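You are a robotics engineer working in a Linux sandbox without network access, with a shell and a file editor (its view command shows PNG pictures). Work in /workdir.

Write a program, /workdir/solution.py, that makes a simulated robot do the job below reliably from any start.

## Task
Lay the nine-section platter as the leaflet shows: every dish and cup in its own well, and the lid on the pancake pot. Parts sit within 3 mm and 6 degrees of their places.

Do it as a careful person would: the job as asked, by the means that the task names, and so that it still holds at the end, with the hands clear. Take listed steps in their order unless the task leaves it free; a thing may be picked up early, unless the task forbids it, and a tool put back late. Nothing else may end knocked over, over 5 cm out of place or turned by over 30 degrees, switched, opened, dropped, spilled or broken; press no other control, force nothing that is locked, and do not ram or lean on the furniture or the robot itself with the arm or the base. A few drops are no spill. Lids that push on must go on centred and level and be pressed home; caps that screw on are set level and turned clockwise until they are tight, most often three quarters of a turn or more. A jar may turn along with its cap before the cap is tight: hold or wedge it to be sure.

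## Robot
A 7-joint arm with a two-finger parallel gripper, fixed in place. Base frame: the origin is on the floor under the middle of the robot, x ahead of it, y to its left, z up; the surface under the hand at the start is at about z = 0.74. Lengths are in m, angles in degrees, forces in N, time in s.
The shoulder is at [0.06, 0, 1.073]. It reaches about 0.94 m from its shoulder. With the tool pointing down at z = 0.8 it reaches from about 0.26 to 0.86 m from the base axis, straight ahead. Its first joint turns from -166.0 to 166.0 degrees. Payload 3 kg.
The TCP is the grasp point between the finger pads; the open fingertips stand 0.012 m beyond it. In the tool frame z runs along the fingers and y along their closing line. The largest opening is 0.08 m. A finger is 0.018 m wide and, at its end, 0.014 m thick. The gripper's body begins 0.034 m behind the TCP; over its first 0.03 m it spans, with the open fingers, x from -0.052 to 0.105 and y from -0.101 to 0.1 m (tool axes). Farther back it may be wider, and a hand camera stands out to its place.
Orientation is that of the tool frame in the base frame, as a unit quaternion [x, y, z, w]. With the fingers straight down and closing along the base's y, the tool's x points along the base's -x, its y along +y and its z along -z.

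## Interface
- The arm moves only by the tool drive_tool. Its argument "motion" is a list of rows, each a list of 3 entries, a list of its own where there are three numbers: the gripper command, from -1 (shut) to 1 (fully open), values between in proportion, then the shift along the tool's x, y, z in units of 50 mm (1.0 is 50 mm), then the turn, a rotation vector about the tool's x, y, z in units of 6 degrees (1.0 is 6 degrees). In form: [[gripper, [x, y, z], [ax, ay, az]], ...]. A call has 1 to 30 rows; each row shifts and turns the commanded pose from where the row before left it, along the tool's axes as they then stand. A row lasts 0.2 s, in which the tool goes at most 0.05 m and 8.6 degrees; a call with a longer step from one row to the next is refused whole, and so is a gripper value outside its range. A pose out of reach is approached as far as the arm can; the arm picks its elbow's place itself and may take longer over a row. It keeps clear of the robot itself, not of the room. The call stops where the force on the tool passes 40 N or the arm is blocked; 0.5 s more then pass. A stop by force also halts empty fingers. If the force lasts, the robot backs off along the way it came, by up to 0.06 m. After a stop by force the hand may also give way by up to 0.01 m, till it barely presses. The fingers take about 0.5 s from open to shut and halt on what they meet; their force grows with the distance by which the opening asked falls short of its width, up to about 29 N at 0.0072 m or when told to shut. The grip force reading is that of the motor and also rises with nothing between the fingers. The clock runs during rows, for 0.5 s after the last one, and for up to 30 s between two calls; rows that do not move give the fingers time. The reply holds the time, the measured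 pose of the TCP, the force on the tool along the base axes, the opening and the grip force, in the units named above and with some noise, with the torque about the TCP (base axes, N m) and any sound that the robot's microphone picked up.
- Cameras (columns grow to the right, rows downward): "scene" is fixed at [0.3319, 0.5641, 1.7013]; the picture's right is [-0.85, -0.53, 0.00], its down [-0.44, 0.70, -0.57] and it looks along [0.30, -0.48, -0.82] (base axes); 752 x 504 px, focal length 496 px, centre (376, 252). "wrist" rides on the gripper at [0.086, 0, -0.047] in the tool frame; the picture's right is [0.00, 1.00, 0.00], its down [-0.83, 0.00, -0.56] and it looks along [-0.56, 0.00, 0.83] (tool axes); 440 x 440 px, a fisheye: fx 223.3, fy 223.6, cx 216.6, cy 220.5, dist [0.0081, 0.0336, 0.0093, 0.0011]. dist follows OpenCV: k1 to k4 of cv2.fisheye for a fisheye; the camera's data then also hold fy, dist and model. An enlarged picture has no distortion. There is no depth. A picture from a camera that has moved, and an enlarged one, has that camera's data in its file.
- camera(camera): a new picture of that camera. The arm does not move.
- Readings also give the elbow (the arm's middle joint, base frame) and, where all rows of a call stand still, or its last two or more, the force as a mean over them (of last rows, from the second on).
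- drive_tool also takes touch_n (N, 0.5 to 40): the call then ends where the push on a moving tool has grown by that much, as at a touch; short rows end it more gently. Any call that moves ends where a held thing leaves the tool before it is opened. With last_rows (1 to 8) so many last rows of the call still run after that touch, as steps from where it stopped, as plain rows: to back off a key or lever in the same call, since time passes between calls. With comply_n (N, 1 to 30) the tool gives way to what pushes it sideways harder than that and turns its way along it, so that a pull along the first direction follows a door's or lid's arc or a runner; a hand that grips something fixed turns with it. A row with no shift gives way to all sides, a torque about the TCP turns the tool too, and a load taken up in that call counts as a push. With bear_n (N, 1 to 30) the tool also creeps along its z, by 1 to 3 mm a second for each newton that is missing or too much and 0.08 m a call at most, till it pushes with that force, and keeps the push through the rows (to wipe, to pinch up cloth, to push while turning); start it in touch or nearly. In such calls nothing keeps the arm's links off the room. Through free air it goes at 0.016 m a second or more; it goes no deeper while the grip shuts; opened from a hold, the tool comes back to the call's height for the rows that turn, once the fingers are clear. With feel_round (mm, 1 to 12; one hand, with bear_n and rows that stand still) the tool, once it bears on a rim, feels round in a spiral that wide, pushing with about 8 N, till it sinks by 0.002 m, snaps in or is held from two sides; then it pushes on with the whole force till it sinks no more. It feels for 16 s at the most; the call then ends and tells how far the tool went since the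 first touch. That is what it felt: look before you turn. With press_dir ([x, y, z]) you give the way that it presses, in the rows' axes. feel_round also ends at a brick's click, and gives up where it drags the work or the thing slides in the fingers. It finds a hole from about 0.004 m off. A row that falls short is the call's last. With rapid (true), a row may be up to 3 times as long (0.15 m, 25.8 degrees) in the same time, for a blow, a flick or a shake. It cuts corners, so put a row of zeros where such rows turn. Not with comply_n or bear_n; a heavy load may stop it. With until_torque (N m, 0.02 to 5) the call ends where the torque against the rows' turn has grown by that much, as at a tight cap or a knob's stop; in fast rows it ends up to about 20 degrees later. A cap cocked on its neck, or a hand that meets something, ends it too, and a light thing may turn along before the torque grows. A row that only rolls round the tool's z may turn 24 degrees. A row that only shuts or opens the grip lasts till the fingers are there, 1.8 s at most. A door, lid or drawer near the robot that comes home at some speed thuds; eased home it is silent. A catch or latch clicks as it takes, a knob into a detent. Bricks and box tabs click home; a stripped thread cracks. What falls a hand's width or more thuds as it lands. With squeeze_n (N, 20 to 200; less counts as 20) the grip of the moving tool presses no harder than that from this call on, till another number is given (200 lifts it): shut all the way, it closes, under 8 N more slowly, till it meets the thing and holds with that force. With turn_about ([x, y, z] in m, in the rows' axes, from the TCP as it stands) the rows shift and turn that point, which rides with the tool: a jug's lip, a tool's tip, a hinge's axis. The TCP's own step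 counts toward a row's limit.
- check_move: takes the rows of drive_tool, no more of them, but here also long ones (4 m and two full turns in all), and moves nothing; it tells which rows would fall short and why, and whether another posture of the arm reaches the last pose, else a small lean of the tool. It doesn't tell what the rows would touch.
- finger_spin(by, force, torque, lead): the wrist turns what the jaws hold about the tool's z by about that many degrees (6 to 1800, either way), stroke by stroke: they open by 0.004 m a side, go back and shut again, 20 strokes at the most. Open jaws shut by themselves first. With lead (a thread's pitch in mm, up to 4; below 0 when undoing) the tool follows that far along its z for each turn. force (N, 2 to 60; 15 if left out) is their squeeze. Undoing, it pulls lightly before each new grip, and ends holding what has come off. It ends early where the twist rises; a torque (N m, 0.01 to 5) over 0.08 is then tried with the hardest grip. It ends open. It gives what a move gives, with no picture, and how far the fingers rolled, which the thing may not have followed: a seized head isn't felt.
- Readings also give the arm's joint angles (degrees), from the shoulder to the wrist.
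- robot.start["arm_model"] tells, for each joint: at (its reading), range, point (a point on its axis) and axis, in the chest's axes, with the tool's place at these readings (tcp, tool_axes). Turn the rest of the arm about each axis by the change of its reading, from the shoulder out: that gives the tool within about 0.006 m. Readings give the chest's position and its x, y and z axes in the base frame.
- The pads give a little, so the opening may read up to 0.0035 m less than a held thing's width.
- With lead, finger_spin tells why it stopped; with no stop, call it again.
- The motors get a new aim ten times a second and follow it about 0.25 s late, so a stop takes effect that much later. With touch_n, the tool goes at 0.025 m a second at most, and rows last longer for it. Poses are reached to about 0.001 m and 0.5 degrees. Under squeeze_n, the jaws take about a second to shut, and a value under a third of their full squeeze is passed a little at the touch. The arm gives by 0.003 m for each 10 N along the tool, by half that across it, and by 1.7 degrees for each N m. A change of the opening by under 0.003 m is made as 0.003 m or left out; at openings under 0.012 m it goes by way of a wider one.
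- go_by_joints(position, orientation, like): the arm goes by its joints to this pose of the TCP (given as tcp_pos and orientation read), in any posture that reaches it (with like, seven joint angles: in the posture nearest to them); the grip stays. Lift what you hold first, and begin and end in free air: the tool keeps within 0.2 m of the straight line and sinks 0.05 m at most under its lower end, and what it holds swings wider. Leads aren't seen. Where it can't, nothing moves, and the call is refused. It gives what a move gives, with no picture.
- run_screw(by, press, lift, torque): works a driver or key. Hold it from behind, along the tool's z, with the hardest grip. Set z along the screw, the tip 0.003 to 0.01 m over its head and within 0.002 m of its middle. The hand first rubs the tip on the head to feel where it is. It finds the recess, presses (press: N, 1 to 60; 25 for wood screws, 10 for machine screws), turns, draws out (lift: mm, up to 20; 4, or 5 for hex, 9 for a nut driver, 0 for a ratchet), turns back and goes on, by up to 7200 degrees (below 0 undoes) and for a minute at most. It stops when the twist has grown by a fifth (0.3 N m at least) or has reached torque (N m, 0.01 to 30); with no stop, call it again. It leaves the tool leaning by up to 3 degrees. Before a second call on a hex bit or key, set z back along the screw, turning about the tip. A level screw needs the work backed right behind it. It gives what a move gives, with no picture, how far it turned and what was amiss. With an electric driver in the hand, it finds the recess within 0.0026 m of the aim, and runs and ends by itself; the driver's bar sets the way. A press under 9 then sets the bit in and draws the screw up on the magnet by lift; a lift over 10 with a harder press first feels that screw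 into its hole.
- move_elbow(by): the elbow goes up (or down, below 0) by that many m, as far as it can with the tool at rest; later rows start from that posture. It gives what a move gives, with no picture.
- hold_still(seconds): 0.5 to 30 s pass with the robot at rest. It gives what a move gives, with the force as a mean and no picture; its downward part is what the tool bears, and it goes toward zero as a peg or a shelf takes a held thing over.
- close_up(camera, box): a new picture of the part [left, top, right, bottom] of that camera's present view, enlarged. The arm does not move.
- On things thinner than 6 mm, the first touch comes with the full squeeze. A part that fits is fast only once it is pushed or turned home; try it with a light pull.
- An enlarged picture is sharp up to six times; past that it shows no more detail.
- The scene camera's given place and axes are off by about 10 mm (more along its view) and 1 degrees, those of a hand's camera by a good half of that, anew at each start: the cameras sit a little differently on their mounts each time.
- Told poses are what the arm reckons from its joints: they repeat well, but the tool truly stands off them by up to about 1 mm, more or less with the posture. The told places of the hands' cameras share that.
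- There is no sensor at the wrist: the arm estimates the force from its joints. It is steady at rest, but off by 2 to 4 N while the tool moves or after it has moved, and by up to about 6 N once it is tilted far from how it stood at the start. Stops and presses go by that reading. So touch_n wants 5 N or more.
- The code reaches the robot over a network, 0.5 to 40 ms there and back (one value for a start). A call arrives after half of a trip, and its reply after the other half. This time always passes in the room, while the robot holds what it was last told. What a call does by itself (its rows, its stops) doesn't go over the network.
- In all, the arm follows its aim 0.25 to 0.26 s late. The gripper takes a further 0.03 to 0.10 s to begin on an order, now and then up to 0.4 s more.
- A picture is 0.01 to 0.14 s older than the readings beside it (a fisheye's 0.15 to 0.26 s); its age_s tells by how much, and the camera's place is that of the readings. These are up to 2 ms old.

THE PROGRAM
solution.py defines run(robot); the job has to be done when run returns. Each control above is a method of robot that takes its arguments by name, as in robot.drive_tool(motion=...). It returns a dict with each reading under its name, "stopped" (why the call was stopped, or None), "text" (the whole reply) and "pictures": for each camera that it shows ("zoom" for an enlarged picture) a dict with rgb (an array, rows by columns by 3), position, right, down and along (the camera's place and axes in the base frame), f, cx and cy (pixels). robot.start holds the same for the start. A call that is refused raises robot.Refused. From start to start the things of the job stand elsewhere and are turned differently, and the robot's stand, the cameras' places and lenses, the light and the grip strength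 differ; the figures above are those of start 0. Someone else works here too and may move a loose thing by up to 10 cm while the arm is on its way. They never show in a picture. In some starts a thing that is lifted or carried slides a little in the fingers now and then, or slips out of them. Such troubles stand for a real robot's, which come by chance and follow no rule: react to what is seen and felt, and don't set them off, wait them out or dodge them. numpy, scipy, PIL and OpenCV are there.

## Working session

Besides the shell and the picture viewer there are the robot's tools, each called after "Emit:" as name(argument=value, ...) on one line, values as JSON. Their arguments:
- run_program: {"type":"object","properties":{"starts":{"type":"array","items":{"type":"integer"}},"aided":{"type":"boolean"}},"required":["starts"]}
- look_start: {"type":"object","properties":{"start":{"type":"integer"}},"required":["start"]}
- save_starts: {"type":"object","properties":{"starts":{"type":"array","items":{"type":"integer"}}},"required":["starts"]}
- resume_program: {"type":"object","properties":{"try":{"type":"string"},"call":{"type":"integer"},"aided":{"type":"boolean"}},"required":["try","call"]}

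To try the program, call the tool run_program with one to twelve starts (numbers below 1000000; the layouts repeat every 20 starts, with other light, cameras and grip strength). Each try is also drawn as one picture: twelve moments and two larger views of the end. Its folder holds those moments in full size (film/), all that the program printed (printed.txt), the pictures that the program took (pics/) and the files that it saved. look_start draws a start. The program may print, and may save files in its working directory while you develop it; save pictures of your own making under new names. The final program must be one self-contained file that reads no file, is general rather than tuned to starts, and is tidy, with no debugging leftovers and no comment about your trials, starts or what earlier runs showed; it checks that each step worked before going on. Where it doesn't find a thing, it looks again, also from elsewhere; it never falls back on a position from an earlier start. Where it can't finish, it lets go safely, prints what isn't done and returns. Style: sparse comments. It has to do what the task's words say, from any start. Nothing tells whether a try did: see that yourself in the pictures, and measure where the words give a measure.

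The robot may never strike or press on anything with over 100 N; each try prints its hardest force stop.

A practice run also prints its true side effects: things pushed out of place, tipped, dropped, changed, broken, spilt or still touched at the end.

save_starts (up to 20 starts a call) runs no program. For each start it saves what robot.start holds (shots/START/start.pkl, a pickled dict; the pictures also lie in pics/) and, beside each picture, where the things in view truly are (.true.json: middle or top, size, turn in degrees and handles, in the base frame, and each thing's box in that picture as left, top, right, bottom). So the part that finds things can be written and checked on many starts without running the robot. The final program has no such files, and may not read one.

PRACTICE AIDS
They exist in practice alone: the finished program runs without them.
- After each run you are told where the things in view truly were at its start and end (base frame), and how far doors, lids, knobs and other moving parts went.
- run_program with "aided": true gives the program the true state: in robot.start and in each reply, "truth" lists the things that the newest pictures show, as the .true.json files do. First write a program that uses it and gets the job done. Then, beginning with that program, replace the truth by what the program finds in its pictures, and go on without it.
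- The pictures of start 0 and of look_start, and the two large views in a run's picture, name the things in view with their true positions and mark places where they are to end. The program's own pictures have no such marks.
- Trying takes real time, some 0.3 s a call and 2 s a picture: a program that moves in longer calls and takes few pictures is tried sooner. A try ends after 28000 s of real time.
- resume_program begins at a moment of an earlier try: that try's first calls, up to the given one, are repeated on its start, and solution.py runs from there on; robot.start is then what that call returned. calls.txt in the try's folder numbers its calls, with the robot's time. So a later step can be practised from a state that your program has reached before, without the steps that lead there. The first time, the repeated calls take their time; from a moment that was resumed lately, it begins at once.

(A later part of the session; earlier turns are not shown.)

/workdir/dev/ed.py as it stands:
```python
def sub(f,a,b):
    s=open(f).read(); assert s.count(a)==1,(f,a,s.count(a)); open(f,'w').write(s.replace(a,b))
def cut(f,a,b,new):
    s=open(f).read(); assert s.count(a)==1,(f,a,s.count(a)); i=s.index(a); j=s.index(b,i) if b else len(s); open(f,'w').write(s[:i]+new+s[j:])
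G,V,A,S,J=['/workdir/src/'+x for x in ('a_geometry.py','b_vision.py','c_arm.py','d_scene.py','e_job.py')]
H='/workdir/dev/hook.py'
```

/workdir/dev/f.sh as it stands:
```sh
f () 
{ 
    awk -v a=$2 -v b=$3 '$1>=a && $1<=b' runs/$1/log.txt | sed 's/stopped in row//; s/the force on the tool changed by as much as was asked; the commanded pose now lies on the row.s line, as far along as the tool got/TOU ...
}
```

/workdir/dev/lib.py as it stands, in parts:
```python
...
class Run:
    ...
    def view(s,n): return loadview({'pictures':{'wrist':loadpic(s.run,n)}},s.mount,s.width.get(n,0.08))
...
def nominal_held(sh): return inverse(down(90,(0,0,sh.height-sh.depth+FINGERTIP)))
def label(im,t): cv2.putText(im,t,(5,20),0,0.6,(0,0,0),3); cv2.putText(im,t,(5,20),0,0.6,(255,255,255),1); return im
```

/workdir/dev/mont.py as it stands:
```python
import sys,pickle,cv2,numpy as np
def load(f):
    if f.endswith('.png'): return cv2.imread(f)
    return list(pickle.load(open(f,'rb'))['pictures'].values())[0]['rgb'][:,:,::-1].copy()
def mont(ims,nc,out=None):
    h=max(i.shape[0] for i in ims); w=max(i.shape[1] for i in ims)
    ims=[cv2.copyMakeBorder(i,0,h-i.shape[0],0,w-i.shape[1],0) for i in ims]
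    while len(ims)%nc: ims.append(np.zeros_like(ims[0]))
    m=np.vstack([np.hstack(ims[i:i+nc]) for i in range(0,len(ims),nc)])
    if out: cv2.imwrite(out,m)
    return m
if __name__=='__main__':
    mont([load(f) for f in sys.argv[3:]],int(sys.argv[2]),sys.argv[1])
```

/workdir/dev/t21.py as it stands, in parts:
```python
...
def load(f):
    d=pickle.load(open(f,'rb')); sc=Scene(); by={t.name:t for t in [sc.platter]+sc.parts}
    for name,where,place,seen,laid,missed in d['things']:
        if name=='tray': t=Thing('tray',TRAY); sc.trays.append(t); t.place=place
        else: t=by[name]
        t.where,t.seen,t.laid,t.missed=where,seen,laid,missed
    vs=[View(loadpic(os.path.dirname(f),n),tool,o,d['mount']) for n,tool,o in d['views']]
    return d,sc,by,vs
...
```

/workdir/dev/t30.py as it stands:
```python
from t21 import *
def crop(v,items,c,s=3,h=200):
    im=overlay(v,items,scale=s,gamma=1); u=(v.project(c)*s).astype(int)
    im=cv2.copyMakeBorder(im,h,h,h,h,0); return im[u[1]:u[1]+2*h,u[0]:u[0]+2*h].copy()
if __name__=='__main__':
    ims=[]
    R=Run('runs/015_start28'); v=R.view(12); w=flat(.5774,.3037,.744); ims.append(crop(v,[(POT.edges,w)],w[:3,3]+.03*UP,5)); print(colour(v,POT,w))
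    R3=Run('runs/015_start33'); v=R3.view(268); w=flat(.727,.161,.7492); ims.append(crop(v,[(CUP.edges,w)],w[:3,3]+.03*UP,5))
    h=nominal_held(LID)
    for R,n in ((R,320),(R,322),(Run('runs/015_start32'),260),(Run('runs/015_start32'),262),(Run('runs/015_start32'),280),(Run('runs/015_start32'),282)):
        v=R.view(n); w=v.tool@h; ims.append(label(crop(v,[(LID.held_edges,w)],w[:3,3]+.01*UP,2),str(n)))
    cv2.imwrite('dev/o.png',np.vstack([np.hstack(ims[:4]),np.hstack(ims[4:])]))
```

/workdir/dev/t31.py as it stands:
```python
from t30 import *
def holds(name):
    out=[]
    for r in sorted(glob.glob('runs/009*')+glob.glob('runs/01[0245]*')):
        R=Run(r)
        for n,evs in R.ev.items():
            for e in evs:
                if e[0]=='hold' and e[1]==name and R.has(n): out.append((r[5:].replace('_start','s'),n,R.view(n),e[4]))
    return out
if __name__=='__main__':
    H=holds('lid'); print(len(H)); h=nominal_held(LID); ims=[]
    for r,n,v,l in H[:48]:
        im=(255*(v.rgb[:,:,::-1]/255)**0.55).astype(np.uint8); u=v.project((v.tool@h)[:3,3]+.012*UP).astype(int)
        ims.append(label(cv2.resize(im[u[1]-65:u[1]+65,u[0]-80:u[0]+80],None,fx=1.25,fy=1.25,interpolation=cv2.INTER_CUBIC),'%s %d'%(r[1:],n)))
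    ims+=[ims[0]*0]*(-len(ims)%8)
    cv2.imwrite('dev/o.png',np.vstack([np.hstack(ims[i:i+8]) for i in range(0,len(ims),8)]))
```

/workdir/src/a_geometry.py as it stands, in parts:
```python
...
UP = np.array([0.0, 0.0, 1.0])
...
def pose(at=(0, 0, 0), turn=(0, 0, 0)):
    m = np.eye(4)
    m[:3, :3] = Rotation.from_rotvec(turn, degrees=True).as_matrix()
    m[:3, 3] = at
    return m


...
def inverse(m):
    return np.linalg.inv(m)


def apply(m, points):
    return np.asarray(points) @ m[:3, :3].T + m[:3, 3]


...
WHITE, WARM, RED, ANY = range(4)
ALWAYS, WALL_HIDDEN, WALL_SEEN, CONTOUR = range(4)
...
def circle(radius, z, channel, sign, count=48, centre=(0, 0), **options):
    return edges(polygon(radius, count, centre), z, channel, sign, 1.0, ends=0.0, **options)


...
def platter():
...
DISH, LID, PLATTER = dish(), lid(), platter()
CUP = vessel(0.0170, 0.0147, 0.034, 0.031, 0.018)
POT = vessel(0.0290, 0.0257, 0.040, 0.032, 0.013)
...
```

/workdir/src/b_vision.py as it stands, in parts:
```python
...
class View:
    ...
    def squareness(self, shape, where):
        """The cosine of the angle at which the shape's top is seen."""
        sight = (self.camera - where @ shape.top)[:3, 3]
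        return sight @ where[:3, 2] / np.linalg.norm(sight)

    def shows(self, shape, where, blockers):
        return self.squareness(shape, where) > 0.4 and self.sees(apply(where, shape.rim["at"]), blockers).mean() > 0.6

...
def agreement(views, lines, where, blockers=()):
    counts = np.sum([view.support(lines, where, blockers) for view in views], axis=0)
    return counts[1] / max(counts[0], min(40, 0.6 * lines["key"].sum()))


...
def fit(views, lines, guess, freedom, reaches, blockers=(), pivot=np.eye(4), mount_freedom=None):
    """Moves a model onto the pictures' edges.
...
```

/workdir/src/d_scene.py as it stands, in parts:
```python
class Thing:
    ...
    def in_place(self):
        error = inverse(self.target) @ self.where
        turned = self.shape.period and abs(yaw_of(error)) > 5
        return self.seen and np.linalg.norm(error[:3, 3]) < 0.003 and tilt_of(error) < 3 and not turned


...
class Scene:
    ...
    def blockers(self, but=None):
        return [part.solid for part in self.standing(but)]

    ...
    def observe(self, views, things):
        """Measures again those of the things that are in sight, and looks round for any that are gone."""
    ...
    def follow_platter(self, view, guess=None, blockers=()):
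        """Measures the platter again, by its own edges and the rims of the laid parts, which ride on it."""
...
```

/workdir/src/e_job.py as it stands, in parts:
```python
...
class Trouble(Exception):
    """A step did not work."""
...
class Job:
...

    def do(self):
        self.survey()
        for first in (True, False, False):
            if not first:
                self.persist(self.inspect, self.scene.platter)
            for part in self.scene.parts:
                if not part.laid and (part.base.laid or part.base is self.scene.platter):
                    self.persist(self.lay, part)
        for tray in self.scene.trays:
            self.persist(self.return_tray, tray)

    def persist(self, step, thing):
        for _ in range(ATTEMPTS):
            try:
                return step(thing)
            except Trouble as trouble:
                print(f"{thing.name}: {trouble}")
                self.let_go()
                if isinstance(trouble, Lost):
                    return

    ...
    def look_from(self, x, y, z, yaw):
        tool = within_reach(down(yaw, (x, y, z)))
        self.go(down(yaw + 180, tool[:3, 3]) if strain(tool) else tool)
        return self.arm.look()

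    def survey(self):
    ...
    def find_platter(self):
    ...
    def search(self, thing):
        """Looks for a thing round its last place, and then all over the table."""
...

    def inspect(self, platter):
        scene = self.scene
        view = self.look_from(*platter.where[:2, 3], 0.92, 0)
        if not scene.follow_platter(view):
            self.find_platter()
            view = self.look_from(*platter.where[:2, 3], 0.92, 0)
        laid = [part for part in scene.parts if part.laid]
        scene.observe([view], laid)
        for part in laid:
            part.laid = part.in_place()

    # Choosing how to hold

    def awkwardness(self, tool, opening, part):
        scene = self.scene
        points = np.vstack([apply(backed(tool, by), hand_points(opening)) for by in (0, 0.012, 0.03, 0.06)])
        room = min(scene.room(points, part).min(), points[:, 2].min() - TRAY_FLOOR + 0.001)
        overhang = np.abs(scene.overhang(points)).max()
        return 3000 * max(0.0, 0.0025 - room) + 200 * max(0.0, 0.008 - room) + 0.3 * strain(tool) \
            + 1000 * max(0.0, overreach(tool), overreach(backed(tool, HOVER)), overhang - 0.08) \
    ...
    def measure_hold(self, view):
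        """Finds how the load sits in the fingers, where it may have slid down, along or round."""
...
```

```bash
cd /workdir && cat > dev/e9.py <<'E'
from ed import *
cut(J,'    def do(self):','    def persist(','''    def do(self):
        scene = self.scene
        self.survey()
        self.lay_missing()
        for _ in range(2):
            self.persist(self.inspect, scene.platter)
            if all(part.laid for part in scene.parts):
                break
            self.lay_missing()
        for tray in scene.trays:
            self.persist(self.return_tray, tray)

    def lay_missing(self):
        for part in self.scene.parts:
            if not part.laid and (part.base.laid or part.base is self.scene.platter):
                self.persist(self.lay, part)

''')
cut(J,'    def inspect(self','    # Choosing how to hold','''    def inspect(self, platter):
        """Checks the laid parts, each from the side that shows it better."""
        scene, views = self.scene, []
        for yaw in (-80, 100):
            views.append(self.look_from(*platter.where[:2, 3], 0.92, yaw))
            if not scene.follow_platter(views[-1]):
                self.find_platter()
                raise Trouble("it was not where it had been")
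        for part in [part for part in scene.parts if part.laid and part.shape is not POT]:
            showing = [view for view in views if view.shows(part.shape, part.where, scene.blockers(part))] or views
            scene.observe([max(showing, key=lambda view: view.squareness(part.shape, part.where))], [part])
            part.laid = part.in_place()

''')
E
cd dev && python3 e9.py && cd .. && grep -n "pancake pot" runs/015_start33/log.txt | tail -3; cat > dev/t35.py <<'E'
from t31 import *
def one(x):
    cv2.setNumThreads(1)
    r,n,v,l=x
    class R: start={'tcp_pos':[0,0,1],'orientation':[0,1,0,0],'width':.08,'stopped':None}
    j=Job(R); j.scene.load=j.scene.parts[-1]; j.held=h0=nominal_held(LID)
    try: j.measure_hold(v)
    except Trouble: return '%s %d FAIL'%(r,n)
    h=j.held; d=(h-h0)[:3,3]*1000; a=agreement([v],LID.held_edges,v.tool@h)
    return '%s %d d%s lean %s a%.2f a0 %.2f'%(r,n,d.round(1),np.degrees(h[:2,2]).round(1),a,agreement([v],LID.held_edges,v.tool@h0))+(' <<<<' if np.linalg.norm(d)>1.5 or abs(h[0,2])>0.02 else '')
if __name__=='__main__':
  import multiprocessing
  H=holds('lid')
  with multiprocessing.Pool(2) as pool:
    for o in pool.imap(one,H): print(o,flush=True)
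E
OMP_NUM_THREADS=1 python3 dev/t35.py
```

```text
352:239  478.9 PUT pancake pot
363:246  498.5 RELEASE pancake pot off [0.5 -0.3 0.3] y-0.1 t0.2 open 0.0625
366:249  501.8   measure pancake pot [592.6 127.6 750.0] y-31.4 t0.0 was [592.6 127.7 749.7] y-31.4 t0.0 a0.99 c0.02 
009s0 254 d[ 1.5  0.4 -1.5] lean [ 0.  -0.2] a0.85 a0 0.53 <<<<
009s0 256 d[ 1.8  0.4 -1.6] lean [ 0.  -0.1] a0.84 a0 0.40 <<<<
009s0 259 d[ 1.8  0.4 -1.6] lean [-0. -0.] a0.88 a0 0.40 <<<<
009s4 257 d[ 0.7 -0.2 -1.9] lean [0. 0.] a0.88 a0 0.25 <<<<
009s4 259 d[ 0.7 -0.3 -3. ] lean [0. 0.] a0.87 a0 0.30 <<<<
009s4 262 d[ 1.  -0.3 -3.2] lean [-0.   0.1] a0.86 a0 0.35 <<<<
010s1 253 d[-0.4  0.   0.4] lean [ 0. -0.] a0.92 a0 0.90
010s1 255 d[-0.5  0.1  0.6] lean [-0. -0.] a0.88 a0 0.85
010s1 258 d[-0.4  0.1  0.5] lean [-0.  0.] a0.90 a0 0.88
010s10 305 d[ 0.4  0.3 -0.9] lean [0. 0.] a0.85 a0 0.52
010s10 307 d[ 0.4  0.2 -0.9] lean [ 0.  -0.1] a0.83 a0 0.60
010s10 310 d[ 0.5  0.2 -0.9] lean [ 0.  -0.1] a0.86 a0 0.59
010s2 270 d[-2.9 -0.2 -1.5] lean [ 0. -0.] a0.80 a0 0.11 <<<<
010s2 272 d[-2.3 -0.2 -2.3] lean [ 0. -0.] a0.71 a0 0.34 <<<<
010s2 275 d[-2.8 -0.1 -1.5] lean [-0.  0.] a0.84 a0 0.38 <<<<
010s3 254 d[ 0.5  0.  -0.5] lean [0.  0.1] a0.90 a0 0.89
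010s3 256 d[ 0.7  0.  -0.6] lean [0. 0.] a0.85 a0 0.79
010s3 259 d[ 0.5 -0.1 -0.4] lean [-0.   0.1] a0.78 a0 0.75
010s7 265 d[ 0.2 -0.1  0.6] lean [-0.  0.] a0.88 a0 0.49
010s7 267 d[ 0.4 -0.1  0.5] lean [-0.  0.] a0.81 a0 0.44
010s7 270 d[ 0.1 -0.1  0.9] lean [-0.  0.] a0.85 a0 0.40
012s0 576 d[ 1.3  0.2 -1.2] lean [ 0.  -0.2] a0.82 a0 0.54 <<<<
012s0 597 d[ 0.9  0.  -1.5] lean [0. 0.] a0.78 a0 0.53 <<<<
012s0 599 d[ 1.6  0.1 -2.5] lean [0. 0.] a0.78 a0 0.56 <<<<
012s0 602 d[ 1.1  0.  -1.6] lean [-0.  0.] a0.81 a0 0.53 <<<<
014s1 437 d[-0.1  0.1 -0.7] lean [0. 0.] a0.93 a0 0.47
014s1 448 d[ 0.5  0.1 -0.9] lean [-0. -0.] a0.88 a0 0.73
014s1 450 d[ 0.2  0.2 -0.3] lean [-0.  0.] a0.83 a0 0.78
014s1 453 d[ 0.5  0.2 -0.8] lean [-0.   0.1] a0.83 a0 0.78
014s7 471 d[ 0.5 -0.1 -0.1] lean [-0. -0.] a0.89 a0 0.86
014s7 492 d[ 0.5 -0.1 -0.3] lean [-0.  0.] a0.80 a0 0.77
014s7 494 d[ 0.4 -0.  -0.2] lean [-0. -0.] a0.82 a0 0.78
014s7 497 d[ 0.6 -0.1 -0.4] lean [-0.  0.] a0.84 a0 0.79
015s26 265 d[ 0.6 -0.3 -1.3] lean [0. 0.] a0.89 a0 0.47
015s26 267 d[ 0.8 -0.3 -1.4] lean [-0.   0.1] a0.87 a0 0.51 <<<<
015s26 270 d[ 0.7 -0.2 -1.4] lean [0. 0.] a0.84 a0 0.48 <<<<
015s28 320 d[ 0.  -0.2  0. ] lean [-0. -0.] a0.88 a0 0.87
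015s28 322 d[ 0.2 -0.2 -0.2] lean [-0. -0.] a0.86 a0 0.84
015s28 335 d[ 0.2 -0.   0. ] lean [ 0.  -0.1] a0.89 a0 0.85
015s28 337 d[ 0.5 -0.1 -0.1] lean [ 0.  -0.1] a0.84 a0 0.75
015s28 340 d[ 0.6 -0.1 -0.2] lean [-0.  -0.1] a0.85 a0 0.75
015s29 254 d[ 0.  -0.3 -0.3] lean [0. 0.] a0.85 a0 0.79
015s29 256 d[ 0.1 -0.1 -0.3] lean [ 0. -0.] a0.86 a0 0.86
015s29 259 d[ 0.5 -0.2 -0.7] lean [-0.   0.1] a0.85 a0 0.76
015s31 266 d[ 2.6  0.2 -3.1] lean [ 0.  -0.1] a0.82 a0 0.50 <<<<
015s31 268 d[ 2.8  0.1 -3.1] lean [0. 0.] a0.81 a0 0.51 <<<<
015s31 271 d[ 3.1  0.2 -3.4] lean [-0. -0.] a0.78 a0 0.51 <<<<
015s32 255 d[ 0.2 -0.2 -0.3] lean [ 0. -0.] a0.88 a0 0.85
015s32 257 d[ 0.2 -0.2 -0.2] lean [-0.   0.1] a0.88 a0 0.84
015s32 260 d[ 0.4 -0.2 -0.3] lean [-0.  0.] a0.78 a0 0.76
015s32 262 d[ 1.1 -0.1 -1.4] lean [0. 0.] a0.80 a0 0.70 <<<<
015s32 275 d[ 1.3 -0.2  0.1] lean [0. 0.] a0.89 a0 0.30
015s32 277 d[ 1.4 -0.2  0. ] lean [-0. -0.] a0.86 a0 0.28
015s32 280 d[ 1.4 -0.2 -0. ] lean [-0.   0.1] a0.83 a0 0.21
015s32 282 d[ 1.4 -0.2 -0. ] lean [-0. -0.] a0.83 a0 0.27
015s32 295 d[ 0.4 -0.3 -1. ] lean [0. 0.] a0.82 a0 0.56
015s32 297 d[ 0.3 -0.3 -0.8] lean [-0.  0.] a0.81 a0 0.62
015s32 300 d[ 0.3 -0.3 -0.8] lean [-0.   0.1] a0.83 a0 0.63
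015s33 256 d[ 0.1  0.1 -0.4] lean [ 0. -0.] a0.75 a0 0.71
015s33 258 d[ 0.7  0.2 -0.9] lean [-0. -0.] a0.79 a0 0.67
015s33 261 d[ 0.6  0.2 -0.6] lean [-0. -0.] a0.74 a0 0.65
015s34 256 d[ 0.7 -0.  -0.8] lean [0. 0.] a0.83 a0 0.75
015s34 258 d[ 1.  -0.  -0.9] lean [0. 0.] a0.84 a0 0.71
015s34 261 d[ 1.  -0.  -0.9] lean [0.  0.1] a0.76 a0 0.69
015s35 266 d[1.2 0.  0. ] lean [-0.  0.] a0.83 a0 0.35
015s35 268 d[ 1.5  0.  -0.2] lean [-0.   0.1] a0.78 a0 0.33 <<<<
015s35 271 d[ 1.6 -0.1 -0.3] lean [-0.   0.1] a0.74 a0 0.37 <<<<
```

```bash
cd /workdir && for r in 015_start31 009_start4 010_start2 009_start0; do echo == $r; grep SURVEY runs/$r/log.txt | cut -c1-80; grep -E "PUT|  hold" runs/$r/log.txt | awk '/PUT/{printf "\n%s %s:",$4,$5} /hold/{sub(/.*hold /,""); sub(/lean.*a0/," a0"); sub(/lean.*a1/," a1"); sub(/ w .*/,""); printf " %s",$0}' | tail -7; echo; grep -E "RELEASE lid|measure lid" runs/$r/log.txt | tail -3 | cut -c1-200; done; python3 - <<'E'
import sys; sys.path.insert(0,'dev')
from lib import *
for s in (DISH,CUP,POT,LID): print(nominal_held(s)[:3,3]*1000)
E
```

```text
== 015_start31
 14   31.6 SURVEY mount [ -1.9  -3.5 -18.2] [-0.46  0.13  0.08] [649.6 41.3 740.
mushroom dish: [ 1.  -0.2 27.2]  a0.90 [ 1.1 -0.3 27.3]  a0.91 [-0.4  0.  27.9]  a0.86
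bean paste: [-0.2  0.3 27.7]  a0.88 [-0.3 -0.  27.5]  a0.90 [-0.3  0.  27.4]  a0.87
pesto cup: [ 0.7 -0.  27.2]  a0.86 [ 0.5 -0.  27.3]  a0.90 [-1.2  0.  28.5]  a0.80
chilli paste: [-1.   0.  28.3]  a0.83 [-0.9 -0.2 28.1]  a0.81 [-0.8 -0.2 28.4]  a0.84
mustard cup: [-0.4 -0.1 27.7]  a0.84 [-0.5 -0.3 27.6]  a0.87 [-0.7  0.4 39.5]  a0.92
pancake pot: [-0.2 -0.1 39.4]  a0.95 [-0.1 -0.1 39.4]  a0.82 [ 0.7  0.4 29.1]  a0.73
lid : [ 1.3  0.2 27.9]  a0.69 [ 1.4  0.3 28.3]  a0.70
273  500.8 RELEASE lid off [0.6 -1.0 -1.0] y0.0 t0.3 open 0.0275
276  504.5   measure lid [649.6 40.8 782.8] y44.3 t0.0 was [650.5 40.1 783.0] y44.3 t0.0 a0.92 c0.12 
278  509.6   measure lid [649.9 40.8 782.7] y44.2 t0.0 was [649.0 41.4 782.7] y44.2 t0.2 a1.00 c0.10 
== 009_start4
 14   31.3 SURVEY mount [ -0.5  -5.3 -10.9] [-0.76 -0.35 -0.14] [617.3 -145.0 74
mushroom dish: [ 0.3 -0.4 34.4]  a0.92 [ 0.2 -0.4 34.4]  a0.92 [-1.5  0.2 28.9]  a0.89
bean paste: [-1.1 -0.3 28.7]  a0.83 [-1.3 -0.3 29. ]  a0.89 [-1.1 -0.1 28.8]  a0.85
pesto cup: [-0.8 -0.1 28.7]  a0.85 [-0.7  0.  28.5]  a0.87 [-1.3 -0.4 28.9]  a0.78
chilli paste: [-1.1 -0.3 28.7]  a0.77 [-1.  -0.4 28.8]  a0.87 [-0.  -0.2 27.4]  a0.89
mustard cup: [ 0.2 -0.3 27.4]  a0.87 [-0.4 -0.2 27.9]  a0.91 [-0.5  0.2 39. ]  a0.82
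pancake pot: [-0.5 -0.5 39.3]  a0.93 [-0.2 -0.5 38.8]  a0.89 [ 0.8 -0.3 27.3]  a0.82
lid : [ 0.5 -0.5 26.1]  a0.64 [ 1.2 -0.7 26. ]  a0.68
264  456.3 RELEASE lid off [0.8 0.4 0.5] y-0.3 t0.4 open 0.0275
267  459.6   measure lid [616.4 -143.8 782.1] y61.7 t0.0 was [617.4 -143.9 782.8] y61.7 t0.3 a0.89 c0.08 TRUE [ 616. -144.  783.] y-37.0 t0
269  465.2   measure lid [616.8 -144.4 782.3] y61.7 t0.0 was [616.0 -144.0 782.3] y61.7 t0.2 a1.00 c0.05 TRUE [ 616. -144.  783.] y-37.0 t0
== 010_start2
 14   31.1 SURVEY mount [-0.6  8.5 -6.5] [-0.07 -0.25 -0.12] [543.6 62.8 740.0] 
bean paste: [-0.6  0.7 27.9]  a0.87 [-0.6  0.4 27.9]  a0.87 [-0.4 -0.1 28.1]  a0.91
pesto cup: [-0.1  0.1 27.6]  a0.89 [-0.1  0.1 27.5]  a0.85 [ 0.   0.3 28.2]  a0.86
pesto cup: [ 0.3  0.1 27.6]  a0.89 [ 0.1  0.  28.1]  a0.84 [ 0.1 -0.  27.8]  a0.90
chilli paste: [-0.2  0.  27.9]  a0.89 [ 0.  -0.2 28. ]  a0.92 [-0.2  0.  27.3]  a0.90
mustard cup: [-0.5 -0.  27.3]  a0.89 [-0.  -0.1 27.5]  a0.92 [-1.2  0.3 39. ]  a0.68
pancake pot: [-0.1  0.2 39.2]  a0.88 [-0.3  0.1 39.2]  a0.87 [-0.8 -0.1 28.9]  a0.68
lid : [-0.2 -0.2 28.3]  a0.63 [-0.2 -0.2 28. ]  a0.71
277  469.0 RELEASE lid off [0.1 -0.5 0.7] y0.0 t0.3 open 0.0275
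280  472.3   measure lid [543.8 63.2 782.5] y22.3 t0.0 was [544.4 61.7 783.7] y22.3 t0.3 a0.95 c0.19 TRUE [544.  64. 783.] y-37.0 t0
282  476.8   measure lid [543.4 63.1 782.6] y22.3 t0.0 was [543.0 63.6 782.5] y22.3 t0.2 a0.93 c0.27 TRUE [544.  64. 783.] y-37.0 t0
== 009_start0
 14   29.8 SURVEY mount [3.9 0.7 3.2] [0.09 0.12 0.02] [587.3 13.5 740.0] y-22.2
mushroom dish: [ 0.8  0.4 27.5]  a0.87 [ 0.2  0.4 27.6]  a0.88 [ 0.   0.3 27.7]  a0.91
bean paste: [ 0.3  0.3 27.5]  a0.88 [ 0.3 -0.  27.8]  a0.88 [-0.8  0.3 28.3]  a0.94
pesto cup: [-0.  -0.  27.8]  a0.81 [-0.2  0.3 28.2]  a0.84 [-0.9  0.3 27.7]  a0.85
chilli paste: [-0.6  0.2 28. ]  a0.81 [-0.7  0.  27.9]  a0.83 [-1.3 -0.2 28.2]  a0.76
mustard cup: [-0.6 -0.  28.3]  a0.89 [-0.7  0.4 28.2]  a0.92 [-0.6  0.2 38.6]  a0.82
pancake pot: [-0.9  0.  38.7]  a0.93 [-0.8  0.  38.4]  a0.89 [ 1.5  0.4 27.3]  a0.81
lid : [ 1.6  0.2 27.3]  a0.74 [ 1.7  0.5 27.2]  a0.80
261  433.9 RELEASE lid off [-0.4 -0.1 -0.1] y0.2 t0.2 open 0.0275
264  437.2   measure lid [586.9 14.0 782.7] y68.3 t0.0 was [587.6 13.5 782.7] y68.3 t0.2 a0.93 c0.21 TRUE [587.  15. 783.] y-27.0 t0
266  443.0   measure lid [587.4 13.9 782.5] y68.2 t0.0 was [586.5 14.1 782.5] y68.2 t0.2 a0.98 c0.05 TRUE [587.  15. 783.] y-27.0 t0
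[ 0.  -0.  27.5]
[ 0. -0. 28.]
[ 0. -0. 39.]
[ 0. -0. 29.]
```

```bash
cd /workdir && cat > dev/t36.py <<'E'
from t31 import *
ims=[]
class Rb: start={'tcp_pos':[0,0,1],'orientation':[0,1,0,0],'width':.08,'stopped':None}
for r,n in (('010_start2',270),('015_start31',266),('009_start4',259),('015_start35',271)):
    v=Run('runs/'+r).view(n); j=Job(Rb); j.scene.load=j.scene.parts[-1]; j.held=h0=nominal_held(LID); j.measure_hold(v)
    c=(v.tool@h0)[:3,3]+.015*UP
    ims.append(np.vstack([label(crop(v,[(LID.held_edges,v.tool@h)],c,3,220),'%s %d'%(r,n)) for h in (h0,j.held)]))
cv2.imwrite('dev/o.png',np.hstack(ims))
E
OMP_NUM_THREADS=1 python3 dev/t36.py
```

```text
(no output)
```

View /workdir/dev/o.png

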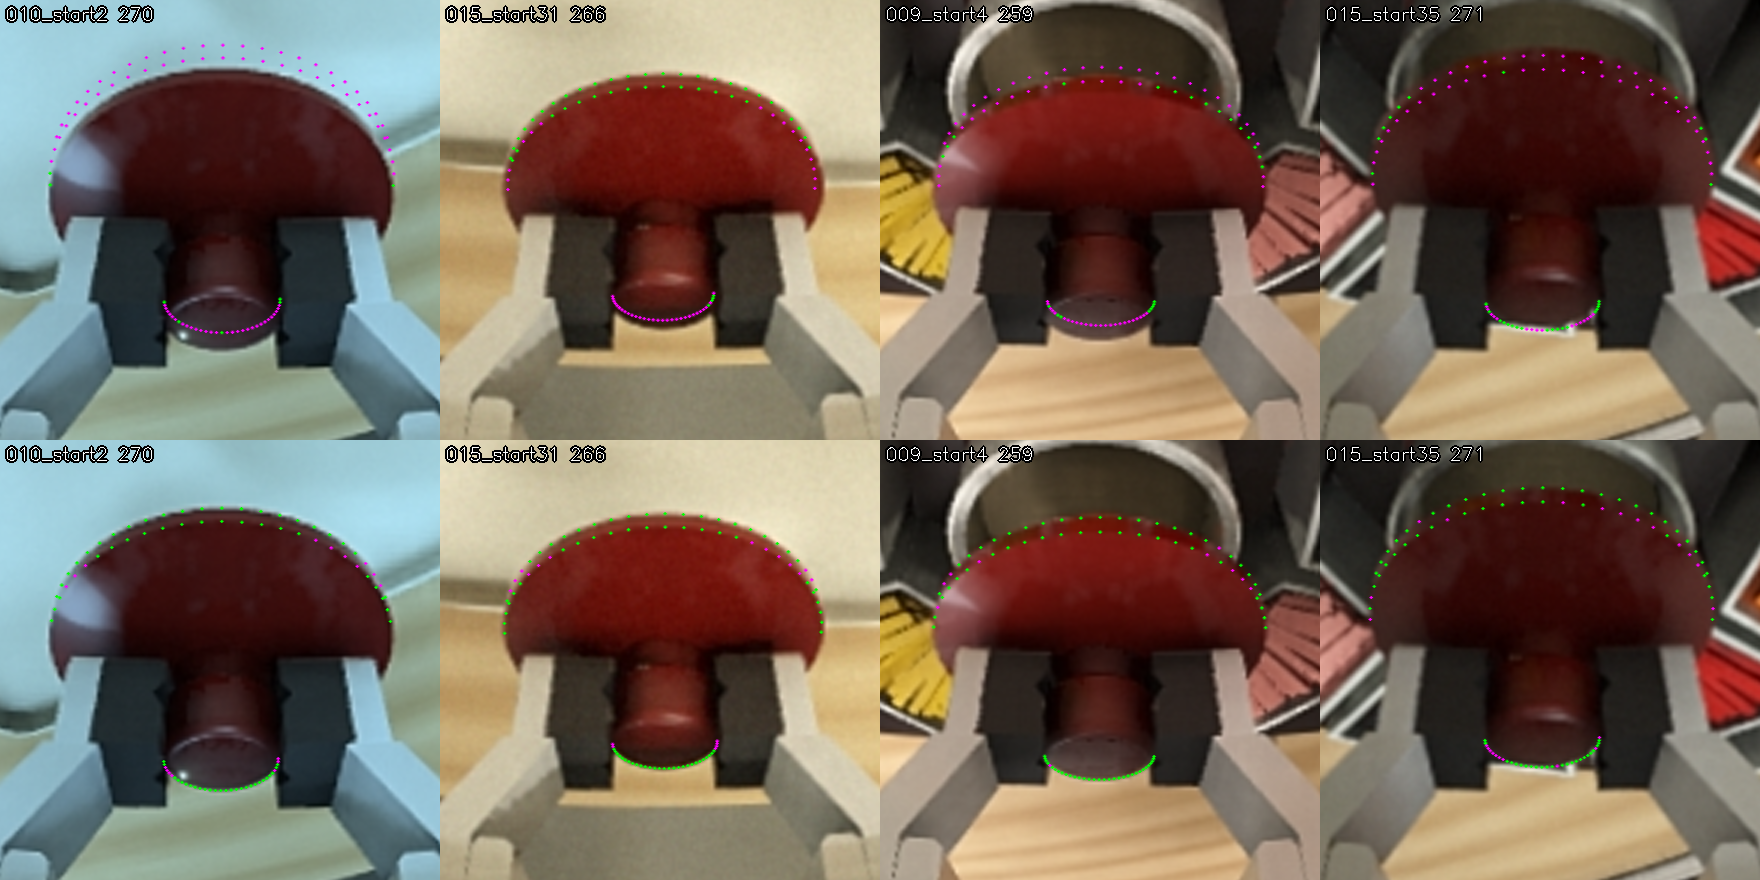

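```bash
cd /workdir && for r in 015_start31 010_start2 009_start4 015_start35; do echo == $r; n=$(grep "PICK lid" runs/$r/log.txt | head -1| awk '{print $1}'); . dev/f.sh; f $r $((n-3)) $((n+14)) 200; done; ls shots/11/pics; python3 - <<'E'
import json,glob
for s in (11,2,4,15):
  for f in glob.glob('/workdir/shots/%d/**/*scene*.true.json'%s,recursive=True):
    d=json.load(open(f)); d=d if isinstance(d,list) else d.get('things',d)
    print(s,[ (t['centre'],t['tilt']) for t in d if 'lid' in t['name']])
E
```

```text
== 015_start31
258  471.4  move True [648.7  42.2 864.1] psi 134 tw -129 sl 1 err [-0.1 -0.6 -0.7]  q-22,27,27,118,-21,38,-116 w 0.0621
259  471.4   platter True [649.8 40.8 739.9] y-0.8 t0.1 n159 a0.95 
259  471.4   measure pancake pot [649.6 40.2 749.9] y44.3 t0.0 was [649.7 40.1 750.0] y44.3 t0.0 a1.00 c0.01 
259  471.4 LAY lid
260  475.0  move True [466.8 416.6 848. ] psi 180 tw -134 sl 0 err [-0.6 -0.3  0.8]  q6,32,40,119,-32,40,-113 w 0.0351
261  475.0   measure lid [466.6 416.7 743.4] y-0.1 t0.4 was [466.8 416.6 744.0] y-0.1 t0.0 a0.98 c0.39 
261  475.0 PICK lid plain cost 0.0 w 17.5 open 35.5 pitch -0 slant 0 room 42.6 mid [466.5 416.7 758.9] t0 
262  476.9  move True [466.  416.6 827.4] psi 180 tw -134 sl 0 err [-0.  -0.5 -0.5]  q8,35,38,119,-35,37,-111 w 0.0351
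263  480.1  move True [466.4 416.7 772.4] psi 180 tw -134 sl 0 err [-0.5 -0.1  0.4] {'touch_n': 6.0} q12,41,32,116,-40,33,-108 w 0.0351
265  483.3  move True [466.1 416.6 831.1] psi 180 tw -134 sl 0 err [0.2 0.1 0.1]  q8,34,38,119,-35,38,-111 w 0.0168
266  483.3   hold [ 0.7  0.4 29.1] lean [ 0.  -0.1] yaw -0.0 a0.73 w 0.0168 [467.2 416.3 802.2] y89.9 t0.5 
266  483.3 PUT lid
267  490.6  move True [649.4  41.  831.1] psi 134 tw -130 sl 0 err [-0.4 -0.6  0.2]  q-22,31,26,118,-23,35,-115 w 0.0168
268  490.6   hold [ 1.3  0.2 27.9] lean [-0.  -0.1] yaw 0.0 a0.69 w 0.0168 [650.0 39.3 803.4] y44.4 t0.3 
268  490.6   platter True [649.9 40.7 740.2] y-0.8 t0.1 n100 a0.94 
269  494.1  move True [648.8  41.2 830.2] psi 134 tw -130 sl 0 err [-0.2  0.1  0.2]  q-22,31,26,118,-23,36,-115 w 0.0168
270  495.2  move True [648.8  41.2 827.1] psi 134 tw -130 sl 0 err [ 0.   0.4 -0. ] {'touch_n': 6.0} q-22,32,25,117,-23,36,-115 w 0.0168
271  495.2   hold [ 1.4  0.3 28.3] lean [-0.  -0.1] yaw 0.0 a0.70 w 0.0168 [649.5 40.3 798.8] y44.5 t0.3 
271  495.2   platter True [649.8 40.8 740.0] y-0.8 t0.1 n96 a0.93 
272  498.9  move True [648.7  41.5 827.3] psi 134 tw -130 sl 0 err [-0.  -0.1 -0.3]  q-22,32,26,118,-22,35,-116 w 0.0168
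273  500.8  move True [648.7  41.5 806.3] psi 134 tw -130 sl 0 err [ 1.  -0.3  4. ] {'touch_n': 12.0} q-21,34,24,117,-24,33,-114 w 0.0168
273  500.8 RELEASE lid off [0.6 -1.0 -1.0] y0.0 t0.3 open 0.0275
275  504.5  move True [649.   41.3 883.7] psi 134 tw -130 sl 0 err [-0.7  0.4 -2.4]  q-24,25,29,118,-19,40,-118 w 0.0278
== 010_start2
262  444.6  move True [542.1  66.4 863.7] psi 112 tw -104 err [-0.2 -0.2 -0.2]  w 0.0627
263  444.6   platter True [543.8 62.4 739.7] y22.2 t0.2 n128 a0.82 TRUE [544.  63. 740.] y-158.0 t0
263  444.6   measure pancake pot [544.3 62.1 749.7] y22.3 t0.0 was [544.3 61.8 749.5] y22.3 t0.4 a0.99 c0.02 TRUE [544.  63. 750.] y127.0 t0
263  444.6 LAY lid
264  447.9  move True [461.2 413.2 848. ] psi 150 tw -104 err [-0.6 -0.5  0.6]  w 0.0357
265  447.9   measure lid [461.9 413.7 744.0] y-0.2 t0.0 was [461.2 413.2 744.0] y-0.2 t0.0 a0.99 c0.22 TRUE [461. 414. 744.] y1.0 t0
265  447.9 PICK lid
266  449.7  move True [461.9 413.7 828. ] psi 150 tw -104 err [ 0.4  0.1 -0.7]  w 0.0357
267  452.9  move True [461.9 413.7 773. ] psi 150 tw -104 err [ 0.9 -0.2  0.2] {'touch_n': 6.0} w 0.0357
269  455.9  move True [462.4 413.6 830.8] psi 150 tw -104 err [ 0.1 -0.1 -0.1]  w 0.0167
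270  455.9   hold [-0.8 -0.1 28.9] lean [-0. -0.] yaw 0.0 a0.68 w 0.0167 [461.9 413.9 801.8] y59.9 t0.3 TRUE [461. 415. 802.] y1.0 t0
270  455.9 PUT lid
271  460.8  move True [544.5  61.4 830.8] psi 112 tw -105 err [-1.3 -0.4  0.2]  w 0.0167
272  460.8   hold [-0.2 -0.2 28.3] lean [-0.  0.] yaw 0.0 a0.63 w 0.0167 [543.3 61.4 802.7] y22.3 t0.2 TRUE [543.  63. 802.] y-37.0 t1
272  460.8   platter True [543.7 62.6 739.8] y22.2 t0.1 n107 a0.78 TRUE [544.  63. 740.] y-158.0 t0
273  463.5  move True [544.1  61.9 830.8] psi 112 tw -105 err [-0.9 -0.8  0.2]  w 0.0167
274  464.6  move True [544.1  61.9 827.2] psi 112 tw -105 err [ 0.2  0.2 -0.3] {'touch_n': 6.0} w 0.0167
275  464.6   hold [-0.2 -0.2 28. ] lean [-0.  0.] yaw 0.0 a0.71 w 0.0167 [544.5 62.5 798.9] y22.3 t0.3 TRUE [544.  64. 798.] y-37.0 t1
275  464.6   platter True [543.6 62.5 740.0] y22.2 t0.1 n91 a0.77 TRUE [544.  63. 740.] y-158.0 t0
276  467.4  move True [544.   61.8 827. ] psi 112 tw -105 err [-0.6 -0.2 -0. ]  w 0.0167
277  469.0    stop:  4: TOUCH | F [0.2, -0.9, 1.0] w 0.0167 | 
277  469.0  move False [544.   61.8 806. ] psi 112 tw -105 err [ 0.2 -0.3  5.7] {'touch_n': 12.0} w 0.0167
277  469.0 RELEASE lid off [0.1 -0.5 0.7] y0.0 t0.3 open 0.0275
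279  472.3  move True [543.9  61.7 886.7] psi 112 tw -105 err [ 0.1  0.  -0. ]  w 0.0277
== 009_start4
249  432.3  move True [ 615.9 -143.5  863.4] psi 152 tw -167 err [ 0.  -0.2 -0.2]  w 0.0627
250  432.3   platter True [617.8 -144.5 739.3] y-28.0 t0.2 n141 a0.93 TRUE [ 617. -144.  740.] y-28.0 t0
250  432.3   measure pancake pot [617.3 -144.8 749.3] y62.0 t0.0 was [617.7 -144.9 749.6] y62.0 t0.1 a0.96 c0.01 TRUE [ 617. -145.  750.] y-148.0 t0
250  432.3 LAY lid
251  435.6  move True [561.8 208.6 848. ] psi -165 tw -172 err [-0.2 -0.7 -0.5]  w 0.0358
252  435.6   measure lid [560.8 209.0 742.3] y0.0 t1.0 was [561.8 208.6 744.0] y0.0 t0.0 a1.00 c0.23 TRUE [561. 209. 744.] y7.0 t0
252  435.6 PICK lid
253  437.4  move True [559.4 208.4 826.3] psi -165 tw -172 err [ 0.4 -0.3  0.1]  w 0.0358
254  440.6  move True [560.3 208.8 771.3] psi -165 tw -172 err [ 0.3 -0.1 -0.3] {'touch_n': 6.0} w 0.0358
256  443.7  move True [560.5 208.7 830.8] psi -165 tw -172 err [-0.4 -0.1  0.2]  w 0.0166
257  443.7   hold [ 0.8 -0.3 27.3] lean [0. 0.] yaw -0.0 a0.82 w 0.0166 [561.2 209.4 803.7] y105.1 t1.0 TRUE [560. 209. 804.] y8.0 t0
257  443.7 PUT lid
258  448.3  move True [ 616.5 -144.7  829.1] psi 152 tw -167 err [-1.8 -0.2 -0.1]  w 0.0166
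259  448.3   hold [ 0.5 -0.5 26.1] lean [0. 0.] yaw -0.0 a0.64 w 0.0166 [615.4 -144.8 802.9] y61.7 t0.3 TRUE [ 615. -145.  803.] y-37.0 t0
259  448.3   platter True [617.8 -144.5 739.5] y-27.9 t0.2 n108 a0.93 TRUE [ 617. -144.  740.] y-28.0 t0
260  450.9  move True [ 616.7 -145.1  829.1] psi 152 tw -167 err [-0.5 -0.2 -0.1]  w 0.0166
261  452.1  move True [ 616.7 -145.1  824.6] psi 152 tw -167 err [-0.8 -0.1  0.4] {'touch_n': 6.0} w 0.0166
262  452.1   hold [ 1.2 -0.7 26. ] lean [0. 0.] yaw -0.0 a0.68 w 0.0166 [617.4 -145.0 799.0] y62.3 t0.4 TRUE [ 616. -145.  799.] y-37.0 t0
262  452.1   platter True [617.7 -144.4 739.3] y-27.9 t0.2 n106 a0.93 TRUE [ 617. -144.  740.] y-28.0 t0
263  454.6  move True [ 615.9 -144.9  824.3] psi 152 tw -167 err [ 0.1 -0.3  0.6]  w 0.0166
264  456.3    stop:  4: TOUCH | F [-0.9, 1.9, 2.3] w 0.0166 | 
264  456.3  move False [ 615.9 -144.9  803.3] psi 152 tw -167 err [0.1 1.1 5.5] {'touch_n': 12.0} w 0.0166
264  456.3 RELEASE lid off [0.8 0.4 0.5] y-0.3 t0.4 open 0.0275
266  459.6  move True [ 616.1 -145.   883.8] psi 152 tw -167 err [-0.1  1.1  0.4]  w 0.0275
== 015_start35
258  484.3  move True [608.7 -24.8 864.2] psi -59 tw 54 sl 1 err [-0.4 -0.2 -0.4]  q-12,19,9,127,-3,34,57 w 0.0629
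259  484.3   platter True [608.6 -23.5 739.6] y31.5 t0.2 n127 a0.99 
259  484.3   measure pancake pot [608.6 -22.6 749.6] y-148.9 t0.0 was [608.3 -22.7 749.8] y-148.9 t0.0 a0.99 c0.02 
259  484.3 LAY lid
260  487.6  move True [534.9 307.2 848. ] psi -15 tw 48 sl 0 err [ 0.2  0.2 -0.2]  q10,25,22,124,-16,34,60 w 0.0358
261  487.6   measure lid [534.7 307.3 744.0] y-0.3 t0.0 was [534.9 307.2 744.0] y-0.3 t0.0 a0.94 c0.06 
261  487.6 PICK lid plain cost 0.0 w 17.5 open 35.5 pitch -0 slant 0 room 36.1 mid [534.7 307.3 759.5] t0 
262  488.8  move True [534.7 307.3 828. ] psi -15 tw 48 sl 0 err [0.  0.3 0.1]  q12,27,21,123,-18,32,61 w 0.0358
263  491.9  move True [534.7 307.3 773. ] psi -15 tw 48 sl 0 err [ 0.4 -0.2  0. ] {'touch_n': 6.0} q14,35,17,121,-21,27,63 w 0.0358
265  495.2  move True [534.9 307.2 830.6] psi -15 tw 48 sl 0 err [0.2 0.1 0.1]  q12,27,20,123,-17,32,60 w 0.0166
266  495.2   hold [ 1.2  0.3 28.7] lean [-0. -0.] yaw -0.0 a0.70 w 0.0166 [534.0 307.9 802.0] y-105.1 t0.0 
266  495.2 PUT lid
267  502.1  move True [609.3 -23.7 830.3] psi -44 tw 41 sl 0 err [-0.6 -0.   0.6]  q-13,24,10,127,-8,30,47 w 0.0166
268  502.1   hold [ 1.5  0.3 28.7] lean [-0. -0.] yaw -0.0 a0.66 w 0.0166 [607.9 -22.4 802.2] y-133.8 t0.1 
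268  502.1   platter True [608.4 -23.2 739.9] y31.5 t0.1 n82 a0.95 
269  505.5  move True [609.3 -23.6 830.7] psi -44 tw 41 sl 0 err [-0.7 -0.2  0. ]  q-13,24,10,127,-8,30,47 w 0.0166
270  506.6  move True [609.3 -23.6 827.6] psi -44 tw 41 sl 0 err [0.3 0.2 0.1] {'touch_n': 6.0} q-13,24,10,127,-8,30,47 w 0.0166
271  506.6   hold [ 1.7  0.1 28.5] lean [-0.  0.] yaw -0.0 a0.63 w 0.0166 [608.3 -22.2 799.2] y-134.0 t0.3 
271  506.6   platter True [608.4 -23.3 739.9] y31.5 t0.1 n80 a0.95 
272  510.2  move True [609.7 -23.7 827.4] psi -44 tw 41 sl 0 err [-0.1  0.2  0.2]  q-13,24,10,127,-8,30,47 w 0.0166
273  512.1  move True [609.7 -23.7 806.4] psi -44 tw 41 sl 0 err [ 0.7 -0.1  3.8] {'touch_n': 12.0} q-12,26,9,127,-9,27,47 w 0.0166
273  512.1 RELEASE lid off [-0.8 0.5 -1.2] y15.0 t0.5 open 0.0275
275  516.2  move True [609.8 -23.9 883.7] psi -44 tw 41 sl 0 err [-0.5 -0.1 -2.9]  q-14,17,11,128,-5,35,45 w 0.0275
000_scene.json
000_scene.png
000_scene.true.json
000_wrist.json
000_wrist.png
000_wrist.true.json
11 [([0.586, 0.409, 0.759], 0)]
2 [([0.571, 0.417, 0.759], 0)]
4 [([0.561, 0.209, 0.759], 0)]
15 [([0.594, 0.307, 0.759], 0)]
```

```bash
cd /workdir && cat > dev/t37.py <<'E'
from t31 import *
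def mh(view,lines,held0,zf,pen):
    def trial(x,z,pitch):
        guess = pose((x, 0, z), (0, pitch, 0)) @ held0
        where = fit([view], lines, view.tool @ guess, (0.003, 0.0005, zf, 0.4, 4 if pitch else 0.05, 0.5),(3, 2, 2), (), inverse(guess))
        held = inverse(view.tool) @ where
        return agreement([view], lines, where) - 0.06 * bool(pitch) - pen * np.linalg.norm(held[:3, 3] - held0[:3, 3]), held
    s,h=trial(0,0,0)
    if s<0.87: s,h=max((trial(*a) for a in itertools.product(np.arange(-2,3)*0.0025,np.arange(-1,3)*0.0025,(0,))),key=lambda r:r[0])
    return s,h
H=[x for x in holds('lid') if 'TRUE' in x[3] or x[0] in('015s31','015s35')]
def one(k):
    cv2.setNumThreads(1); rows=[]; ex=[]
    for r,n,v,l in H:
        s,h=mh(v,LID.held_edges,nominal_held(LID),*k)
        if 'TRUE' not in l: ex.append((h[[0,2],3]*1000).round(1).tolist()); continue
        t=np.array(re.search(r'TRUE \[([^\]]*)\]',l)[1].split(),float)/1000
        t=apply(inverse(v.tool),t); rows.append(((h[:3,3]-t)*1000).tolist()+[s])
    a=np.array(rows)
    return '%s mean %s std %s max %s minscore %.2f\n    %s'%(k,a.mean(0),a.std(0),np.abs(a).max(0),a[:,3].min(),ex)
if __name__=='__main__':
  import multiprocessing
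  with multiprocessing.Pool(2) as pool:
    for o in pool.imap(one,[(0.003,5),(0.003,20),(0.0005,5),(0.0005,20),(0.0002,20),(0.0002,40)]): print(o,flush=True)
E
OMP_NUM_THREADS=1 python3 dev/t37.py
```

```text
(0.003, 5) mean [ 0.79 -0.02  5.37  0.84] std [0.67 0.62 7.49 0.05] max [ 1.9   1.45 15.96  0.93] minscore 0.70
    [[2.6, 25.9], [2.8, 25.9], [3.0, 25.7], [1.2, 29.0], [1.5, 28.8], [1.6, 28.7]]
(0.003, 20) mean [ 0.79 -0.02  5.38  0.81] std [0.68 0.62 7.5  0.06] max [ 1.9   1.45 15.96  0.92] minscore 0.65
    [[2.6, 25.9], [2.8, 25.9], [3.0, 25.7], [1.2, 29.0], [1.5, 28.8], [1.6, 28.7]]
(0.0005, 5) mean [ 0.82 -0.03  5.33  0.84] std [0.67 0.61 7.47 0.05] max [ 1.96  1.43 16.04  0.92] minscore 0.68
    [[2.5, 26.0], [2.7, 26.1], [2.7, 26.0], [1.3, 29.0], [1.4, 28.9], [1.6, 28.7]]
(0.0005, 20) mean [ 0.75 -0.02  5.41  0.82] std [0.68 0.61 7.5  0.06] max [ 1.96  1.43 16.04  0.91] minscore 0.63
    [[2.5, 26.0], [2.7, 26.1], [2.6, 26.1], [1.3, 29.0], [1.4, 28.9], [1.6, 28.7]]
(0.0002, 20) mean [ 0.83 -0.02  5.32  0.78] std [0.89 0.62 7.66 0.08] max [ 2.53  1.39 16.28  0.91] minscore 0.63
    [[2.2, 26.3], [2.4, 26.4], [2.4, 26.3], [1.3, 29.0], [1.4, 28.9], [1.5, 28.9]]
(0.0002, 40) mean [ 0.77 -0.01  5.38  0.76] std [0.88 0.62 7.74 0.1 ] max [ 2.53  1.39 17.07  0.9 ] minscore 0.57
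    [[2.2, 26.3], [2.4, 26.4], [2.4, 26.3], [1.3, 29.0], [1.4, 28.9], [1.5, 28.9]]
```

```bash
cd /workdir && cat > dev/t38.py <<'E'
from t37 import *
def half(l): return l[l['at'][:,1]<0]
def err(v,l,h,sh):
    t=np.array(re.search(r'TRUE \[([^\]]*)\]',l)[1].split(),float)/1000
    e=(h[:3,3]-apply(inverse(v.tool),t))*1000
    if e[2]>8: e[2]-=sh.height*500
    return e
def two(k):
    cv2.setNumThreads(1); rows=[]; ex=[]
    if isinstance(k,str):
        for r,n,v,l in holds(k):
            if 'TRUE' in l and ' hold ' in l:
                s,h=mh(v,SH[k].held_edges,nominal_held(SH[k]),0.003,5); rows.append([*err(v,l,h,SH[k]),s])
    else:
        lines=np.concatenate([half(circle(0.0288+k[0],0.0100,ANY,0,64)),circle(0.029+k[0],0.0071,ANY,0,64,when=WALL_SEEN),circle(0.0084+k[1],0.0307,ANY,0,64,when=WALL_HIDDEN)]); lines['key']=True
        for r,n,v,l in H:
            s,h=mh(v,lines,nominal_held(LID),0.003,5)
            if 'TRUE' not in l: ex.append((h[[0,2],3]*1000).round(1).tolist()); continue
            rows.append([*err(v,l,h,LID),s])
    a=np.array(rows)
    return '%s n%d mean %s std %s max %s minscore %.2f %s'%(k,len(a),a.mean(0),a.std(0),np.abs(a).max(0),a[:,3].min(),ex)
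if __name__=='__main__':
  import multiprocessing
  with multiprocessing.Pool(2) as pool:
    for o in pool.imap(two,['pancake pot','pesto cup',(0,0),(0.0002,0),(0.0002,0.0002),(0.0004,0.0002),(0.0004,0.0004)]): print(o,flush=True)
E
OMP_NUM_THREADS=1 python3 dev/t38.py
```

```text
pancake pot n37 mean [0.53 0.13 0.02 0.81] std [0.73 0.5  0.51 0.07] max [2.29 1.64 1.04 0.9 ] minscore 0.60 []
pesto cup n37 mean [-0.   -0.03  0.27  0.85] std [0.55 0.44 0.39 0.06] max [1.45 1.18 0.99 0.94] minscore 0.67 []
(0, 0) n33 mean [ 0.79 -0.02 -0.27  0.84] std [0.67 0.62 0.48 0.05] max [1.9  1.45 1.63 0.93] minscore 0.70 [[2.6, 25.9], [2.8, 25.9], [3.0, 25.7], [1.2, 29.0], [1.5, 28.8], [1.6, 28.7]]
(0.0002, 0) n33 mean [ 0.4  -0.02 -0.08  0.84] std [0.67 0.62 0.5  0.05] max [1.61 1.47 1.48 0.93] minscore 0.68 [[2.2, 26.1], [2.4, 26.1], [2.5, 26.0], [0.8, 29.2], [1.1, 29.0], [1.2, 29.0]]
(0.0002, 0.0002) n33 mean [ 0.26 -0.02  0.11  0.84] std [0.67 0.62 0.51 0.04] max [1.36 1.41 1.35 0.93] minscore 0.70 [[2.0, 26.3], [2.3, 26.3], [2.4, 26.2], [0.7, 29.4], [1.0, 29.2], [1.2, 29.0]]
(0.0004, 0.0002) n33 mean [-0.13 -0.02  0.31  0.83] std [0.67 0.63 0.49 0.05] max [1.59 1.48 1.15 0.92] minscore 0.69 [[1.6, 26.6], [1.9, 26.5], [1.9, 26.4], [0.3, 29.7], [0.6, 29.4], [0.6, 29.4]]
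(0.0004, 0.0004) n33 mean [-0.25 -0.02  0.47  0.83] std [0.68 0.63 0.53 0.04] max [1.77 1.42 1.39 0.91] minscore 0.69 [[1.5, 26.7], [1.9, 26.6], [1.8, 26.6], [0.2, 29.8], [0.4, 29.7], [0.7, 29.4]]
```

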